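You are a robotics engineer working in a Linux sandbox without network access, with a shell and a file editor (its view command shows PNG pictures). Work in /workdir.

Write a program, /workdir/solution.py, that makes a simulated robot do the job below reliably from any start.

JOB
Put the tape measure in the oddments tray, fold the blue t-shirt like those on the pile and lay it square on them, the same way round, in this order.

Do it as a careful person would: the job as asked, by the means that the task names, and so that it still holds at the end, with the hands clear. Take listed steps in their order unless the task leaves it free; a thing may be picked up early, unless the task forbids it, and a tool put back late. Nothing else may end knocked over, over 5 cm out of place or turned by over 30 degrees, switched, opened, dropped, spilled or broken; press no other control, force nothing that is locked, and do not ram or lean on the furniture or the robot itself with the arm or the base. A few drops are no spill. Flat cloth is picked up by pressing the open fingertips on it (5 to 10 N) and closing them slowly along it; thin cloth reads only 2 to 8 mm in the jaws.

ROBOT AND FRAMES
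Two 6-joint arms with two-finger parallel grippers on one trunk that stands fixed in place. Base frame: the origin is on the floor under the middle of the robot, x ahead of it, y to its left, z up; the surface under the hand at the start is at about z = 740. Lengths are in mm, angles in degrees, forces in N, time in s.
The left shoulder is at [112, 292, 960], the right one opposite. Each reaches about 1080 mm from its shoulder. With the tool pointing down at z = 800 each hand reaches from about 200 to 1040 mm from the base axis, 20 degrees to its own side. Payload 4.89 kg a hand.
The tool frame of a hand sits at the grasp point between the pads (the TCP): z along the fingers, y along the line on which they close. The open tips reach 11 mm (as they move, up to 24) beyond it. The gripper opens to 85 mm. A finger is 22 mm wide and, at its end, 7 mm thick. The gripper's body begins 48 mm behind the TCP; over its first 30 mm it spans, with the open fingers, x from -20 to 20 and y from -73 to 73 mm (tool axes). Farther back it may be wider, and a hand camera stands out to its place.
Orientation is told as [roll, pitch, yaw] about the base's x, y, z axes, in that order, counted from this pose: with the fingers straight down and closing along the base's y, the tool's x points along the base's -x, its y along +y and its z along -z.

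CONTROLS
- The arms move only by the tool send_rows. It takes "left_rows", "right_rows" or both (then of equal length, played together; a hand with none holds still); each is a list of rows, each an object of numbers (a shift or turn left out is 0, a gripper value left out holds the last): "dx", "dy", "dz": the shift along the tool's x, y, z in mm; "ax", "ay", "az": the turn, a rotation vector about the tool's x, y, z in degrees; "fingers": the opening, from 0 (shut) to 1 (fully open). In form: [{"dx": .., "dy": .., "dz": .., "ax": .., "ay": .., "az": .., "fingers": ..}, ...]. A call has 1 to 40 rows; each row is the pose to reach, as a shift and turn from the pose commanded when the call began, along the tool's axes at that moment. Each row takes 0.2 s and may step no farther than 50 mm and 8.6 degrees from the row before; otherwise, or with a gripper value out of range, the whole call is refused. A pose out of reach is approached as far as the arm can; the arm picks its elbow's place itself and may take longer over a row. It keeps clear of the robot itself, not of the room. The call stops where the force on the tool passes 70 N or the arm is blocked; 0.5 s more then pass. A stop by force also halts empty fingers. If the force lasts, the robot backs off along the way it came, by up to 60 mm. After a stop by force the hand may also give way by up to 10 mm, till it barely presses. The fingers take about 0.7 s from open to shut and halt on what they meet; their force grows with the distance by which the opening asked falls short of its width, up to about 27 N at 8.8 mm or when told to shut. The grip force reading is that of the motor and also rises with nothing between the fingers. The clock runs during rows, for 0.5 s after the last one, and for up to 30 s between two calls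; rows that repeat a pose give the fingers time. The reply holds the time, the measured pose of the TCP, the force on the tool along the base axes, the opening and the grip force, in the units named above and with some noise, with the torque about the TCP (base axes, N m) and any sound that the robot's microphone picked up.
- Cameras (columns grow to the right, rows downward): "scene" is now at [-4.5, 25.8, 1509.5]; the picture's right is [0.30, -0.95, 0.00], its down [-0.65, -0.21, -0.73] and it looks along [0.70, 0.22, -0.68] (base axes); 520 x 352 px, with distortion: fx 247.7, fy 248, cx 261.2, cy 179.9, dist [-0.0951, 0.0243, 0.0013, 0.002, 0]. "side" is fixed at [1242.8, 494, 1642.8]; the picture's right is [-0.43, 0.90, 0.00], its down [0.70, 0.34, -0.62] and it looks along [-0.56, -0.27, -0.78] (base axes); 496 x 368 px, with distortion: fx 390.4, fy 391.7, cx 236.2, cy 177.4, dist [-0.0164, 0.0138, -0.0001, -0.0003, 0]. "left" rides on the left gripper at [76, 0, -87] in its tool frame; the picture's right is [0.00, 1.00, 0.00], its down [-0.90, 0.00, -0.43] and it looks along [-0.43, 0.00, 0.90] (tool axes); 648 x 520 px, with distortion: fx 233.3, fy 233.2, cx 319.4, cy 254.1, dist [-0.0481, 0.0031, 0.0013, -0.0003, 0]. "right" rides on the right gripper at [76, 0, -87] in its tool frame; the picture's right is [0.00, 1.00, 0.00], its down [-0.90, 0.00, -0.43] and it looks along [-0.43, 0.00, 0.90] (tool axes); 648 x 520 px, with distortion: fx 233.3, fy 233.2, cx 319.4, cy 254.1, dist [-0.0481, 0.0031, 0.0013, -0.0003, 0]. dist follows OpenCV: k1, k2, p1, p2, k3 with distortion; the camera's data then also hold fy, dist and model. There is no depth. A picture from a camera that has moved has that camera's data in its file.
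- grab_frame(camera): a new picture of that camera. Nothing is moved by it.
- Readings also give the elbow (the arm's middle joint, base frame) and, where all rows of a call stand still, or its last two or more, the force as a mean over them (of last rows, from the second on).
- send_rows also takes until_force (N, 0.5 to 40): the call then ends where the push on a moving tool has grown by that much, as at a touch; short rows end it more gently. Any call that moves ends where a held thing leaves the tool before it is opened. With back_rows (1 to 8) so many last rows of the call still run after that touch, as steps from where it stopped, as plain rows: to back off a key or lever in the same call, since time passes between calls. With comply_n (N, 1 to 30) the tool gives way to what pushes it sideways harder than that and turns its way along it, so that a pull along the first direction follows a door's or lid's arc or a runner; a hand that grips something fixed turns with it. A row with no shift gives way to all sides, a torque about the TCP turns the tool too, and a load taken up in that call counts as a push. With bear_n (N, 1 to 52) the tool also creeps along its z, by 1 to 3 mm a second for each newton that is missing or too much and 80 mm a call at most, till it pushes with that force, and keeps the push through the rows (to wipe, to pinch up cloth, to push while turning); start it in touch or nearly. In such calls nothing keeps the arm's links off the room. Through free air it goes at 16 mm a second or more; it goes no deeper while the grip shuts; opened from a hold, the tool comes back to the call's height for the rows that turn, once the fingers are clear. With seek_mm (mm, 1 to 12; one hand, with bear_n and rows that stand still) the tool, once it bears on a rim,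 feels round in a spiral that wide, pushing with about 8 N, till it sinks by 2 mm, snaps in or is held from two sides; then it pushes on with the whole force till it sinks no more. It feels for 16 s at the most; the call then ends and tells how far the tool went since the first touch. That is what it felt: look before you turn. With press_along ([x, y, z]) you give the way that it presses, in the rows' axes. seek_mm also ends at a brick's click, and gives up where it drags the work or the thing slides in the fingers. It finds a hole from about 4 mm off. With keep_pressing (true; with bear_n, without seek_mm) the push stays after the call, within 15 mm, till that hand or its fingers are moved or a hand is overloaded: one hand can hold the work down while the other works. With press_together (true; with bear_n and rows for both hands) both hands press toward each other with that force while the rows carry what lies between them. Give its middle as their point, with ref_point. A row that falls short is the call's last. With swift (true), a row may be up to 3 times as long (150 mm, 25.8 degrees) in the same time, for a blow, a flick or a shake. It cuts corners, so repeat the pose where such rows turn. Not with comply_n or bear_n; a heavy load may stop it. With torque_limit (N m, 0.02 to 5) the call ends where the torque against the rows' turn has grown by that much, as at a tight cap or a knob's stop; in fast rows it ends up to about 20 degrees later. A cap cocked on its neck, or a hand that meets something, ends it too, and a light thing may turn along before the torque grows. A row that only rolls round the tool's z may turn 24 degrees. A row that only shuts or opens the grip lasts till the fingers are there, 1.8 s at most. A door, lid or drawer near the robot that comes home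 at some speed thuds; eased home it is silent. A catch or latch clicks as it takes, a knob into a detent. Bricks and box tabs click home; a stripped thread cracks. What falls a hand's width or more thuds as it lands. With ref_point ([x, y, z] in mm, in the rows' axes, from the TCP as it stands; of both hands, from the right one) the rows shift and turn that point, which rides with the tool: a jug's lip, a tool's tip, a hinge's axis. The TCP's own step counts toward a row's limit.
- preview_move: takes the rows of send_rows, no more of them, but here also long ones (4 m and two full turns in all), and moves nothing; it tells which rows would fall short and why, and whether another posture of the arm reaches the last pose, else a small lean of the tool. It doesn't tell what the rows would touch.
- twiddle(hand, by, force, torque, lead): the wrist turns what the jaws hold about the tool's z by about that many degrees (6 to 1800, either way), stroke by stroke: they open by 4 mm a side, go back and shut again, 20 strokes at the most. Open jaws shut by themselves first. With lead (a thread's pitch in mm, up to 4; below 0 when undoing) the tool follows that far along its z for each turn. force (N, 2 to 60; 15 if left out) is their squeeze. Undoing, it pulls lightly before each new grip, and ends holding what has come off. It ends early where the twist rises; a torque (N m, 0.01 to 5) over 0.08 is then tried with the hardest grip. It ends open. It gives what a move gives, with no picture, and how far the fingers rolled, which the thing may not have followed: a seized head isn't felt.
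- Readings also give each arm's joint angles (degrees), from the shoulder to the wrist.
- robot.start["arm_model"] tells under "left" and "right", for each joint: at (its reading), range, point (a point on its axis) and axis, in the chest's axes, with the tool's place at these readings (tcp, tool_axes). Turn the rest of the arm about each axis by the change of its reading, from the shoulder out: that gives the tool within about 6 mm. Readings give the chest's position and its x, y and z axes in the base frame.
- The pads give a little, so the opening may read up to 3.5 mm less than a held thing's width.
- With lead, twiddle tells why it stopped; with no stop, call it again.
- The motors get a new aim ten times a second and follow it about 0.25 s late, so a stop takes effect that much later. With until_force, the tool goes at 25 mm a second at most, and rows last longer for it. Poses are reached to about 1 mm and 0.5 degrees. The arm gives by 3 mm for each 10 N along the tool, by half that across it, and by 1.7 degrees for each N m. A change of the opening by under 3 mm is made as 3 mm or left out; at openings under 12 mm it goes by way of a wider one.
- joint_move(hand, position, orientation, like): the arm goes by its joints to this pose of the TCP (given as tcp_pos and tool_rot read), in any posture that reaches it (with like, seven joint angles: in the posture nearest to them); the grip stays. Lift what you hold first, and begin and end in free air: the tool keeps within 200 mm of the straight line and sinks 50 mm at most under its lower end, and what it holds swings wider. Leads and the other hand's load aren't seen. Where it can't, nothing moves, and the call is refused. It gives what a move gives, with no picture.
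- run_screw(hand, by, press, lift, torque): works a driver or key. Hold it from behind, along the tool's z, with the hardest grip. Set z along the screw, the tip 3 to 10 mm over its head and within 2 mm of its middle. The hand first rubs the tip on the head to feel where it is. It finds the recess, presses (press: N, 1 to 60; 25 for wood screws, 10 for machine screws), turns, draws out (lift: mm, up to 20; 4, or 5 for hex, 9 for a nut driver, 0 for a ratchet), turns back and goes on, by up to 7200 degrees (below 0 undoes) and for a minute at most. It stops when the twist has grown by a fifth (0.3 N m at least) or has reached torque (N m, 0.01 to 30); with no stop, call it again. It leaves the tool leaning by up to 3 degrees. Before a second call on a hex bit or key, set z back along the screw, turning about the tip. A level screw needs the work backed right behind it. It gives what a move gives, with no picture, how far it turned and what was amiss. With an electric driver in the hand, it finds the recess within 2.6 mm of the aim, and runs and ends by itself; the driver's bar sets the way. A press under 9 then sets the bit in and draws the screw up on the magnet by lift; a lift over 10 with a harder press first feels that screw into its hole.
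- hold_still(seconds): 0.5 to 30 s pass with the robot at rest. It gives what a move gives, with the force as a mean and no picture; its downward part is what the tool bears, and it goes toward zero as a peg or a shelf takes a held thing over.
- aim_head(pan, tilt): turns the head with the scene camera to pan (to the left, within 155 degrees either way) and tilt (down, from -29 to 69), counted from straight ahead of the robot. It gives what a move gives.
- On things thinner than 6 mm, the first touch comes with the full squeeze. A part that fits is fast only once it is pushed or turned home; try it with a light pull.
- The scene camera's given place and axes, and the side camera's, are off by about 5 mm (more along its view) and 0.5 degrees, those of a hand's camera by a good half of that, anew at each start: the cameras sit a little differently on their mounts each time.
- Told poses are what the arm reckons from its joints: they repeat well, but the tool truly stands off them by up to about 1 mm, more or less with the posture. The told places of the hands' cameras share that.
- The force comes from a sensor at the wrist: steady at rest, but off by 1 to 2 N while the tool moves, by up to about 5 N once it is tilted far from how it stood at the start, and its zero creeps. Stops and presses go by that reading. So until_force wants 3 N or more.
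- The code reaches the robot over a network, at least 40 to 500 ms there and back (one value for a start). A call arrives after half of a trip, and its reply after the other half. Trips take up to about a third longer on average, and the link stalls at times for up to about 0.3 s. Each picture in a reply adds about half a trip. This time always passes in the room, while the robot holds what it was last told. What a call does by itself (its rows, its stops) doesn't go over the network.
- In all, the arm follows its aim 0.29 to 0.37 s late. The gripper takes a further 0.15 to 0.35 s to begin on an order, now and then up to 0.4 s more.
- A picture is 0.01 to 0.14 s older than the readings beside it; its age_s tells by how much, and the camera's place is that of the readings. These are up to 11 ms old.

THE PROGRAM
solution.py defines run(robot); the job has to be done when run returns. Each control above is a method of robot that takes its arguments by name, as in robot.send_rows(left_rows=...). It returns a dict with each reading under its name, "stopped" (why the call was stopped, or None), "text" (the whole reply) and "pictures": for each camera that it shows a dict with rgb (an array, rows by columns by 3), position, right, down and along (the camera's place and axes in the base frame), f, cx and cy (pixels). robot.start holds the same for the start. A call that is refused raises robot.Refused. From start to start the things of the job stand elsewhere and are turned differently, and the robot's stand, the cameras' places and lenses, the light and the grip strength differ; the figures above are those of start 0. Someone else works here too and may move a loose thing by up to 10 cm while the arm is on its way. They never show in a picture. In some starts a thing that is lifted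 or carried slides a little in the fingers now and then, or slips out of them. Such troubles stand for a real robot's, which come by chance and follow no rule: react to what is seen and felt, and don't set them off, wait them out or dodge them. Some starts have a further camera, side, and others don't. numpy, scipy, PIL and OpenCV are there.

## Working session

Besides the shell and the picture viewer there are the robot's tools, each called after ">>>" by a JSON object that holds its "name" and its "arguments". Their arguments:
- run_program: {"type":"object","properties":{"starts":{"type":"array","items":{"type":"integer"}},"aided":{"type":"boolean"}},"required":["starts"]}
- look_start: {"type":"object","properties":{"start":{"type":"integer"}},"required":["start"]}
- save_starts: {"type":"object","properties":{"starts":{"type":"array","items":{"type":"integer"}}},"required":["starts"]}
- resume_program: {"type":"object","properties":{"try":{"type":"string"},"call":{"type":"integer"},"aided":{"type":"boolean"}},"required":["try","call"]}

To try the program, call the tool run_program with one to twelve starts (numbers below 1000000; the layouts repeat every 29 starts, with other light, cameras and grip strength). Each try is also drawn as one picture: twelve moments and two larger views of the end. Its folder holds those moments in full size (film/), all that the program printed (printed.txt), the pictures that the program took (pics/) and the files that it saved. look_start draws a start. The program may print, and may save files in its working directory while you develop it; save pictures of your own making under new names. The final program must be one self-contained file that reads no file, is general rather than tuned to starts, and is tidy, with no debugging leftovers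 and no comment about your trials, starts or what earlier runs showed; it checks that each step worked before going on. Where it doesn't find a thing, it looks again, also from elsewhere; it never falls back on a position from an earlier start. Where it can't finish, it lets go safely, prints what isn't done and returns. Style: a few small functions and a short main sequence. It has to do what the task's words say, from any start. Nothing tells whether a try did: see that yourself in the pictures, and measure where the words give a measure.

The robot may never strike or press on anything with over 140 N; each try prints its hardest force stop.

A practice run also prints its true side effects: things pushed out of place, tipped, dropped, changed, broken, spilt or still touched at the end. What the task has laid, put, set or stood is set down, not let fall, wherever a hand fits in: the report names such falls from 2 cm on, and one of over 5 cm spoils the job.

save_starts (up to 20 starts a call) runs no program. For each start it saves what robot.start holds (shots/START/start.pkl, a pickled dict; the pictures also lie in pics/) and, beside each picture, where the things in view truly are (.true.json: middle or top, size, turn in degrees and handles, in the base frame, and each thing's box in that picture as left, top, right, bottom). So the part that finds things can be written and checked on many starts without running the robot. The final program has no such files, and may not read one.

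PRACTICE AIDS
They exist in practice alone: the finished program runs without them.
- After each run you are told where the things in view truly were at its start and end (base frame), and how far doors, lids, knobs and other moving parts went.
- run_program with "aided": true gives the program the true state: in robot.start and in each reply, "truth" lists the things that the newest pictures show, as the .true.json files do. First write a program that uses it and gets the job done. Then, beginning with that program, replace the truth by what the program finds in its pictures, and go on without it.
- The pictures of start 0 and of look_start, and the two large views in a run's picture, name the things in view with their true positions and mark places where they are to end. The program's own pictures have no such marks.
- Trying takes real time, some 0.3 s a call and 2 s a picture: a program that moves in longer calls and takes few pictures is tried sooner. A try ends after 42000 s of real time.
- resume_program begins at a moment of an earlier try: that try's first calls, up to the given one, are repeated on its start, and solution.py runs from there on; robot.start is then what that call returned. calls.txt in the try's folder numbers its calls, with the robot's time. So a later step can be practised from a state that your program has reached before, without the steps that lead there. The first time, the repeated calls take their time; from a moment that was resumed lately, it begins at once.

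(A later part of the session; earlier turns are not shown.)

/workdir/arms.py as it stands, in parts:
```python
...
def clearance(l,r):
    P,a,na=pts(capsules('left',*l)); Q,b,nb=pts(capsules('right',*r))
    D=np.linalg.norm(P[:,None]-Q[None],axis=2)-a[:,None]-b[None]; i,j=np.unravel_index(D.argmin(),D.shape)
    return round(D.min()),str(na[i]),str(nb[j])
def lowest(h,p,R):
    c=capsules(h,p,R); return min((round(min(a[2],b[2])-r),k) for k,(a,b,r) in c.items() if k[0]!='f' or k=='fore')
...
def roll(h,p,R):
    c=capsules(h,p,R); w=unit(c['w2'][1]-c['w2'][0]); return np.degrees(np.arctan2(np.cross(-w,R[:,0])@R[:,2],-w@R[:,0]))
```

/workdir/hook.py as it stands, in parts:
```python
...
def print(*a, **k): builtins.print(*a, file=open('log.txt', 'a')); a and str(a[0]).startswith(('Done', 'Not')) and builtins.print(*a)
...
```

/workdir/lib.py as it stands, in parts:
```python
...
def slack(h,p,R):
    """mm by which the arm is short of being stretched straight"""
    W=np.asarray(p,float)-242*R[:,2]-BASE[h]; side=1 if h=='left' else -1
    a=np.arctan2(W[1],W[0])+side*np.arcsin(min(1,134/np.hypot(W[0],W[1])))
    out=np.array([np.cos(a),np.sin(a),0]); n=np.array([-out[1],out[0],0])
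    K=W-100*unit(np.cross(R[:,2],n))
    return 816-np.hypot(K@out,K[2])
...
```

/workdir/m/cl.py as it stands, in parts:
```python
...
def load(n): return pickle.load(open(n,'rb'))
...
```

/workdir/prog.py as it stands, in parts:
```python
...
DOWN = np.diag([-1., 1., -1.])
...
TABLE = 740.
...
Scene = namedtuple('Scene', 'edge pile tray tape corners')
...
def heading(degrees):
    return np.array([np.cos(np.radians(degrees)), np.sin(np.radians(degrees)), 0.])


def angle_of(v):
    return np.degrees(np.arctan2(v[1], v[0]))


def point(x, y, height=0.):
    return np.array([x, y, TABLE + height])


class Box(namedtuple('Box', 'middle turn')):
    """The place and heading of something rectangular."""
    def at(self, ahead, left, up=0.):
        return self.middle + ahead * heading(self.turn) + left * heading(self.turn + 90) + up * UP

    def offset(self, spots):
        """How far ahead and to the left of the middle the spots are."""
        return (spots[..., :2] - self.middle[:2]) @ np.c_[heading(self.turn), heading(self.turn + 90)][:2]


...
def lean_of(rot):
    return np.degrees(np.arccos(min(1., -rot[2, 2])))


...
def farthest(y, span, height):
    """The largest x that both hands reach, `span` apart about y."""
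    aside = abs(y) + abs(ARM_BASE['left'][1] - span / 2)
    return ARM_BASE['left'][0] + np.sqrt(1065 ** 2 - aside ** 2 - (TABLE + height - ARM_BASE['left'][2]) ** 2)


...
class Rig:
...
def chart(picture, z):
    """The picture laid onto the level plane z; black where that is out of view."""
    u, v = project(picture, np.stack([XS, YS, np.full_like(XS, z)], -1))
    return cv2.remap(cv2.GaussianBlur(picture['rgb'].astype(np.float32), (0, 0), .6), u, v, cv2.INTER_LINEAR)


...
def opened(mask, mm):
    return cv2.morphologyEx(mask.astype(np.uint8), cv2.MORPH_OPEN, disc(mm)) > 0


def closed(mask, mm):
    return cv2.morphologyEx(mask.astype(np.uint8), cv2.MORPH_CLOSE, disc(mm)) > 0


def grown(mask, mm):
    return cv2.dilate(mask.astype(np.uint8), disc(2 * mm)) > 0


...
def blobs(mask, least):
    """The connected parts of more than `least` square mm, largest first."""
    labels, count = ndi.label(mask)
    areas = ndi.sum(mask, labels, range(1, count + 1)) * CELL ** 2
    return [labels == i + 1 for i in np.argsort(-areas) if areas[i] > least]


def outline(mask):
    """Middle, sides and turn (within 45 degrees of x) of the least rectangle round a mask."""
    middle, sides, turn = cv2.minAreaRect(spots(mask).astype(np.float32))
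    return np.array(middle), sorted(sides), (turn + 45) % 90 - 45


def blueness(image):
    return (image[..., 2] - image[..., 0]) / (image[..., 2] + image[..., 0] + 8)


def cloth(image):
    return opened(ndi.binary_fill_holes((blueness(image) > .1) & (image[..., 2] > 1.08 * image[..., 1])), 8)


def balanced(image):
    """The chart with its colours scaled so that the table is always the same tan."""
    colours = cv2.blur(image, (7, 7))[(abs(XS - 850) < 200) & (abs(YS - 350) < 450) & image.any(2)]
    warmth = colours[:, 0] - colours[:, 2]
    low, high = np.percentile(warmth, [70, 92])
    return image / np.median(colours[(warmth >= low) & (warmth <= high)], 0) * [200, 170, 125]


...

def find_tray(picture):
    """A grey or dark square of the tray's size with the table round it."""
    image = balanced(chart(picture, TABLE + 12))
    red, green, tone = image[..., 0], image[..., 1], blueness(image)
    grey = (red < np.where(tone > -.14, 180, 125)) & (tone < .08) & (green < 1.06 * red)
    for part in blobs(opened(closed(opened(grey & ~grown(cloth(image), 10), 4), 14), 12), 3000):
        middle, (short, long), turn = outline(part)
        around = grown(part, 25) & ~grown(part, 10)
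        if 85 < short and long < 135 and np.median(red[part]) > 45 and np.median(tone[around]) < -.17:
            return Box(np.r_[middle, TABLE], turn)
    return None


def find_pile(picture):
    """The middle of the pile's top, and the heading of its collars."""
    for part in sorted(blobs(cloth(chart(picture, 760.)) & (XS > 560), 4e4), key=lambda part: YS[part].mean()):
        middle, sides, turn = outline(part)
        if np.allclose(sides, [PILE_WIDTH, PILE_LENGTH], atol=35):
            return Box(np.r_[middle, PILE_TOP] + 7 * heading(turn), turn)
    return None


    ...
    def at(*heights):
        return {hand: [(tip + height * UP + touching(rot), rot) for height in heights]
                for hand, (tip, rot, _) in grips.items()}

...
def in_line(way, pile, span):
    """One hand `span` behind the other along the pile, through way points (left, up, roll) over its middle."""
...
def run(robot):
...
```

```bash
cd /workdir; python3 - <<'EOF'
s=open('prog.py').read()
old=s[s.index("def find_tray(picture):"):s.index("def find_pile")]
new='''def find_tray(picture):
    """A grey square of the tray's size, or in glaring light a dark one, with the table round it."""
    image = balanced(chart(picture, TABLE + 12))
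    red, green, tone = image[..., 0], image[..., 1], blueness(image)
    dull = (tone < .08) & (green < 1.06 * red) & ~grown(cloth(image), 10)
    for mask in (dull & (tone > -.14) & (red < 180), dull & (red < 135)):
        for part in blobs(opened(closed(opened(mask, 4), 14), 12), 3000):
            middle, (short, long), turn = outline(part)
            around = grown(part, 25) & ~grown(part, 10)
            if 85 < short and long < 135 and np.median(red[part]) > 45 and np.median(tone[around]) < -.17:
                return Box(np.r_[middle, TABLE], turn)
    return None


'''
open('prog.py','w').write(s.replace(old,new))
EOF
python3 tmp2.py
cat > fake.py <<'EOF'
"""kinematic stand-in for the robot with the finders replaced by the truth"""
import pickle, json, glob, sys, os, numpy as np, traceback
from scipy.spatial.transform import Rotation as Rot
import arms, prog
from prog import Box, point, heading
from lib import DOWN, slack
PILES=pickle.load(open('/workdir/piles.pkl','rb'))
class Refused(Exception): pass
class Fake:
    Refused=Refused
    def __init__(s,n):
        s.start=pickle.load(open(f'/workdir/shots/{n}/start.pkl','rb')); s.r=dict(s.start); s.t=0; s.n=n; s.k=0
    def send_rows(s,**k):
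        r=dict(s.r); n=0; tr={}; r['stopped']=None; st=[f.name for f in traceback.extract_stack() if f.filename.endswith('prog.py')]
        for h in ('left','right'):
            rows=k.get(h+'_rows')
            if not rows: continue
            assert 1<=len(rows)<=40; assert n in (0,len(rows)); n=len(rows)
            p0=np.array(r[h+'_tcp_pos']); R0=Rot.from_euler('xyz',r[h+'_tool_rot'],degrees=True).as_matrix()@DOWN; p,R=p0,R0
            for w in rows:
                q=p0+R0@[w.get(a,0) for a in('dx','dy','dz')]; Q=R0@Rot.from_rotvec([w.get(a,0) for a in('ax','ay','az')],degrees=True).as_matrix()
                assert np.linalg.norm(q-p)<=50,('step',np.linalg.norm(q-p)); assert np.degrees(Rot.from_matrix(R.T@Q).magnitude())<=8.6
                p,R=q,Q; tr.setdefault(h,[]).append((p,R))
                if 'fingers' in w: assert 0<=w['fingers']<=1; r[h+'_finger_gap']=85*w['fingers'] if w['fingers'] else 54 if 'take_tape' in st else 4.4; r[h+'_grasp_force']=25*(w['fingers']==0)
            r[h+'_tcp_pos']=list(map(float,p.round(1))); r[h+'_tool_rot']=list(map(float,Rot.from_matrix(R@DOWN).as_euler('xyz',degrees=True).round(1)))
            if 'set_down' in st and 'jaws' in st: s.tape=np.r_[p[:2]+24*R[:2,2],779 if h=='right' else 740]
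        s.k+=1; now={h:(np.array(r[h+'_tcp_pos']),Rot.from_euler('xyz',r[h+'_tool_rot'],degrees=True).as_matrix()@DOWN) for h in('left','right')}
        c=min(arms.clearance(*[tr[h][i] if h in tr else now[h] for h in('left','right')]) for i in range(n)); sl=min((round(slack(h,*w)),h) for h in tr for w in tr[h]); lo=min([arms.lowest(h,*w) for h in tr for w in tr[h] if w[0][0]>s.edge-30] or [(999,)])
        q7=max(abs(arms.roll(h,*w)) for h in tr for w in tr[h])
        if q7>168 or c[0]<35 or sl[0]<3 or lo[0]<783: print('  start',s.n,'call',s.k,st[1:-1],'clear',c,'slack',sl,'low',lo,'q7',round(q7))
        if 'pinch' in st and 'bear_n' in k: s.note.append('%s lean %d %d'%(st[1],*[prog.lean_of(now[h][1]) for h in now]))
        s.t+=n*.2+.7; r['t']=s.t; s.r=r
        if s.k==s.fail: r['stopped']='test'
        return r
    def grab_frame(s,camera): s.t+=.2; return dict(pictures={camera:None})
def one(n,fail=0):
    f=Fake(n); f.fail=fail; pc,py,f.edge=PILES[n]; f.note=[]
    T={t['name']:t for g in glob.glob(f'/workdir/shots/{n}/pics/*.true.json') for t in json.load(open(g))['things']}
    f.tape=np.r_[T['tape measure']['centre'][:2],779]; t=T['oddments tray']; tray=Box(point(*t.get('top',t.get('centre'))[:2]),0.); o=np.array(T['blue works t-shirt']['own_corners'][:2]); a=prog.angle_of(o[0]-o[1])-90
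    corners={'left':Box(point(*o[0][:2]),a-23),'right':Box(point(*o[1][:2]),a+26)}
    prog.read_scene=lambda l,r: prog.Scene(f.edge,Box(pc,py),tray,f.tape,corners); prog.find_tape=lambda *a:f.tape; prog.find_tray=lambda p:tray
    prog.find_corner=lambda p,h,g:g; prog.find_print=lambda p,g:Box(g-[12*(g[2]>770),0,0],0.); prog.find_ends=lambda p,e,y:(e+14,e+336); prog.inspect=lambda *a:None
    prog.run(f); print(n,'t',round(f.t),f.note)
if __name__=='__main__':
    for n in sys.argv[1:]: one(*map(int,n.split(':')))
EOF
python3 fake.py $(seq 0 28) 2>&1 | grep -v ^Done
```

```text
107 [10.  -2.3 -0.1 -0.7  0. ] [66.4 57.2  0.7  2.2  0. ] [491.  576.1   7.    5.    0. ]
48 [0.1 3.8 0.  0.  1. ] [1.9 3.3 0.2 0.  0. ] [ 4.  10.   1.5  0.   1. ]
runs/009_start10/s1_left.pkl tray 506 [ 94.  102.9 106.   75.8   4.1  92.8   0.5]
144 Counter({'tray': 1})
  start 0 call 18 ['spread', 'carry', 'go'] clear (312, 'link', 'link') slack (0, 'right') low (905, 'upper') q7 23
  start 0 call 36 ['stack', 'carry', 'go'] clear (15, 'f2', 'w2') slack (10, 'left') low (905, 'upper') q7 48
  start 0 call 37 ['stack', 'carry', 'go'] clear (19, 'f2', 'w2') slack (13, 'right') low (837, 'cam') q7 48
0 t 100 ['spread lean 0 0', 'double lean 0 0', 'stack lean 17 15']
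  start 1 call 18 ['spread', 'carry', 'go'] clear (311, 'link', 'link') slack (0, 'right') low (905, 'upper') q7 22
1 t 101 ['spread lean 0 1', 'double lean 0 0', 'stack lean 17 15']
2 t 101 ['spread lean 0 19', 'double lean 0 0', 'stack lean 17 27']
  start 3 call 18 ['spread', 'carry', 'go'] clear (316, 'link', 'link') slack (2, 'right') low (905, 'upper') q7 26
3 t 100 ['spread lean 0 13', 'double lean 0 0', 'stack lean 17 20']
  start 4 call 18 ['spread', 'carry', 'go'] clear (315, 'link', 'link') slack (2, 'right') low (905, 'upper') q7 26
4 t 101 ['spread lean 0 2', 'double lean 0 0', 'stack lean 17 22']
  start 5 call 18 ['spread', 'carry', 'go'] clear (313, 'link', 'link') slack (1, 'right') low (905, 'upper') q7 23
5 t 100 ['spread lean 0 0', 'double lean 0 0', 'stack lean 17 15']
6 t 101 ['spread lean 0 14', 'double lean 0 0', 'stack lean 17 22']
  start 7 call 18 ['spread', 'carry', 'go'] clear (310, 'link', 'link') slack (1, 'right') low (905, 'upper') q7 20
7 t 100 ['spread lean 0 0', 'double lean 0 0', 'stack lean 17 15']
  start 8 call 18 ['spread', 'carry', 'go'] clear (315, 'link', 'link') slack (1, 'right') low (905, 'upper') q7 26
8 t 100 ['spread lean 0 0', 'double lean 0 0', 'stack lean 17 20']
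9 t 118 ['spread lean 0 0', 'double lean 0 0', 'stack lean 17 27']
10 t 101 ['spread lean 0 8', 'double lean 0 0', 'stack lean 17 25']
  start 11 call 18 ['spread', 'carry', 'go'] clear (313, 'link', 'link') slack (0, 'right') low (905, 'upper') q7 24
11 t 100 ['spread lean 0 0', 'double lean 0 0', 'stack lean 17 17']
  start 12 call 18 ['spread', 'carry', 'go'] clear (315, 'link', 'link') slack (2, 'right') low (905, 'upper') q7 26
12 t 101 ['spread lean 0 11', 'double lean 0 0', 'stack lean 17 21']
  start 13 call 18 ['spread', 'carry', 'go'] clear (313, 'link', 'link') slack (0, 'right') low (905, 'upper') q7 24
13 t 101 ['spread lean 0 6', 'double lean 0 0', 'stack lean 17 15']
  start 14 call 18 ['spread', 'carry', 'go'] clear (274, 'elbow', 'w2') slack (2, 'right') low (905, 'upper') q7 31
  start 14 call 32 ['stack', 'pick_up', 'pinch', 'go'] clear (49, 'body', 'w2') slack (10, 'right') low (781, 'cam') q7 16
  start 14 call 33 ['stack', 'pick_up', 'pinch'] clear (49, 'body', 'w2') slack (10, 'right') low (781, 'cam') q7 16
14 t 101 ['spread lean 0 9', 'double lean 0 3', 'stack lean 17 34']
  start 15 call 18 ['spread', 'carry', 'go'] clear (316, 'link', 'link') slack (2, 'right') low (905, 'upper') q7 27
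15 t 100 ['spread lean 0 7', 'double lean 0 0', 'stack lean 17 22']
16 t 99 ['spread lean 0 0', 'double lean 0 0', 'stack lean 17 23']
  start 17 call 18 ['spread', 'carry', 'go'] clear (313, 'link', 'link') slack (1, 'right') low (905, 'upper') q7 23
17 t 100 ['spread lean 0 12', 'double lean 0 0', 'stack lean 17 17']
  start 18 call 18 ['spread', 'carry', 'go'] clear (314, 'link', 'link') slack (1, 'right') low (905, 'upper') q7 25
18 t 101 ['spread lean 0 0', 'double lean 0 0', 'stack lean 17 15']
  start 19 call 18 ['spread', 'carry', 'go'] clear (295, 'elbow', 'w2') slack (2, 'right') low (905, 'upper') q7 30
19 t 100 ['spread lean 0 21', 'double lean 0 0', 'stack lean 17 30']
  start 20 call 35 ['stack', 'carry', 'go'] clear (19, 'f2', 'w3') slack (11, 'left') low (858, 'cam') q7 34
  start 20 call 36 ['stack', 'carry', 'go'] clear (28, 'f2', 'w3') slack (10, 'left') low (905, 'upper') q7 42
  start 20 call 37 ['stack', 'carry', 'go'] clear (32, 'f2', 'w2') slack (12, 'right') low (819, 'cam') q7 42
20 t 100 ['spread lean 0 0', 'double lean 0 0', 'stack lean 17 27']
  start 21 call 18 ['spread', 'carry', 'go'] clear (315, 'link', 'link') slack (2, 'right') low (905, 'upper') q7 26
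21 t 100 ['spread lean 0 0', 'double lean 0 0', 'stack lean 17 18']
  start 22 call 18 ['spread', 'carry', 'go'] clear (311, 'link', 'link') slack (0, 'right') low (905, 'upper') q7 21
22 t 100 ['spread lean 0 9', 'double lean 0 0', 'stack lean 17 15']
  start 23 call 18 ['spread', 'carry', 'go'] clear (316, 'link', 'link') slack (2, 'right') low (905, 'upper') q7 27
23 t 100 ['spread lean 0 4', 'double lean 0 0', 'stack lean 17 22']
  start 24 call 18 ['spread', 'carry', 'go'] clear (316, 'link', 'link') slack (2, 'right') low (905, 'upper') q7 27
24 t 100 ['spread lean 0 0', 'double lean 0 0', 'stack lean 17 22']
25 t 100 ['spread lean 0 6', 'double lean 0 0', 'stack lean 17 25']
26 t 100 ['spread lean 0 3', 'double lean 0 0', 'stack lean 17 19']
  start 27 call 45 ['stack', 'carry', 'go'] clear (33, 'f2', 'w3') slack (13, 'left') low (851, 'cam') q7 40
  start 27 call 46 ['stack', 'carry', 'go'] clear (-8, 'f2', 'w2') slack (10, 'left') low (905, 'upper') q7 48
  start 27 call 47 ['stack', 'carry', 'go'] clear (6, 'f2', 'w2') slack (14, 'right') low (829, 'cam') q7 48
27 t 119 ['spread lean 0 0', 'double lean 0 0', 'stack lean 17 31']
  start 28 call 18 ['spread', 'carry', 'go'] clear (312, 'link', 'link') slack (1, 'right') low (905, 'upper') q7 23
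28 t 101 ['spread lean 0 0', 'double lean 0 0', 'stack lean 17 15']
```

```bash
cd /workdir; python3 - <<'EOF'
s=open('prog.py').read()
s=s.replace("1065 ** 2","1058 ** 2")
s=s.replace('''            around = grown(part, 25) & ~grown(part, 10)
            if 85 < short and long < 135 and np.median(red[part]) > 45 and np.median(tone[around]) < -.17:
''','''            around = tone[grown(part, 25) & ~grown(part, 10)]
            if 85 < short and long < 135 and middle[0] < 1050 and np.median(around) < -.17:
''')
open('prog.py','w').write(s)
EOF
python3 tmp2.py; cat > tmp3.py <<'EOF'
import pickle,numpy as np,arms,prog
from prog import *
P=pickle.load(open('piles.pkl','rb'))
W=[(70,300,32),(35,510,37),(35,480,37),(-58,389,37),(-150,298,30),(0,148,20),(138,22,8)]
for s in (27,0,20,22,9,10,8):
    pc,py,e=P[s]; pile=Box(pc,py); w=in_line(W,pile,296)
    for sh in (0,60):
        o=[]
        for (l,up,_),(f,rf),(g,rg) in zip(W,w['left'],w['right']):
            f=f+sh*np.clip((up-298)/180,0,1)*heading(py+90)
            o.append('%4d lean %2d back %2d'%(arms.clearance(arms.at(f,rf),arms.at(g,rg))[0],lean_of(rg),-158-pile.offset(f)[0]))
        print(s,sh,' |'.join(o))
EOF
python3 tmp3.py
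```

```text
107 [ 0.9  1.9  0.  -0.7  0. ] [2.4 3.2 0.  2.2 0. ] [5. 8. 0. 5. 0.]
48 [0.1 3.8 0.  0.  1. ] [1.9 3.3 0.2 0.  0. ] [ 4.  10.   1.5  0.   1. ]
144 Counter()
27 0   72 lean 57 back  0 |  32 lean 82 back  0 |  44 lean 76 back  0 |  -3 lean 60 back  0 |  -2 lean 60 back  0 |  46 lean 44 back  0 |  53 lean 34 back  0
27 60   73 lean 57 back  0 |  86 lean 82 back  0 |  99 lean 76 back  0 |  26 lean 60 back  0 |  -2 lean 60 back  0 |  46 lean 44 back  0 |  53 lean 34 back  0
0 0   75 lean 54 back  0 |  44 lean 76 back  0 |  47 lean 73 back  0 |  35 lean 66 back  0 |  11 lean 56 back  0 |  61 lean 40 back  0 |  71 lean 30 back  0
0 60   75 lean 54 back  0 |  99 lean 76 back  0 | 102 lean 73 back  0 |  64 lean 66 back  0 |  11 lean 56 back  0 |  61 lean 40 back  0 |  71 lean 30 back  0
20 0   71 lean 57 back  0 |  18 lean 86 back  0 |  44 lean 77 back  0 |  45 lean 66 back  0 |  26 lean 60 back  0 |  52 lean 44 back  0 |  48 lean 39 back  0
20 60   72 lean 57 back  0 |  76 lean 86 back  0 |  98 lean 77 back  0 |  73 lean 66 back  0 |  26 lean 60 back  0 |  52 lean 44 back  0 |  48 lean 39 back  0
22 0  110 lean 56 back  0 |  53 lean 71 back  0 |  62 lean 68 back  0 |  72 lean 64 back  0 |  48 lean 54 back  0 |  80 lean 37 back  0 |  74 lean 30 back  0
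22 60  110 lean 56 back  0 | 109 lean 71 back  0 | 119 lean 68 back  0 | 101 lean 64 back  0 |  48 lean 54 back  0 |  80 lean 37 back  0 |  74 lean 30 back  0
9 0  113 lean 64 back  0 |  71 lean 86 back 16 |  70 lean 84 back  3 | 127 lean 63 back  0 | 124 lean 48 back  0 | 117 lean 45 back  0 |  98 lean 59 back 16
9 60  113 lean 64 back  0 | 125 lean 86 back 16 | 124 lean 84 back  3 | 147 lean 63 back  0 | 124 lean 48 back  0 | 117 lean 45 back  0 |  98 lean 59 back 16
10 0  142 lean 57 back  0 | 112 lean 78 back  0 | 106 lean 70 back  0 | 133 lean 62 back  0 | 103 lean 43 back  0 | 114 lean 36 back  0 |  91 lean 42 back  0
10 60  143 lean 57 back  0 | 140 lean 78 back  0 | 144 lean 70 back  0 | 160 lean 62 back  0 | 103 lean 43 back  0 | 114 lean 36 back  0 |  91 lean 42 back  0
8 0  141 lean 62 back  0 |  67 lean 82 back  0 |  98 lean 76 back  0 | 134 lean 63 back  0 | 112 lean 45 back  0 | 116 lean 39 back  0 | 103 lean 54 back  0
8 60  141 lean 62 back  0 | 121 lean 82 back  0 | 137 lean 76 back  0 | 156 lean 63 back  0 | 112 lean 45 back  0 | 116 lean 39 back  0 | 103 lean 54 back  0
```

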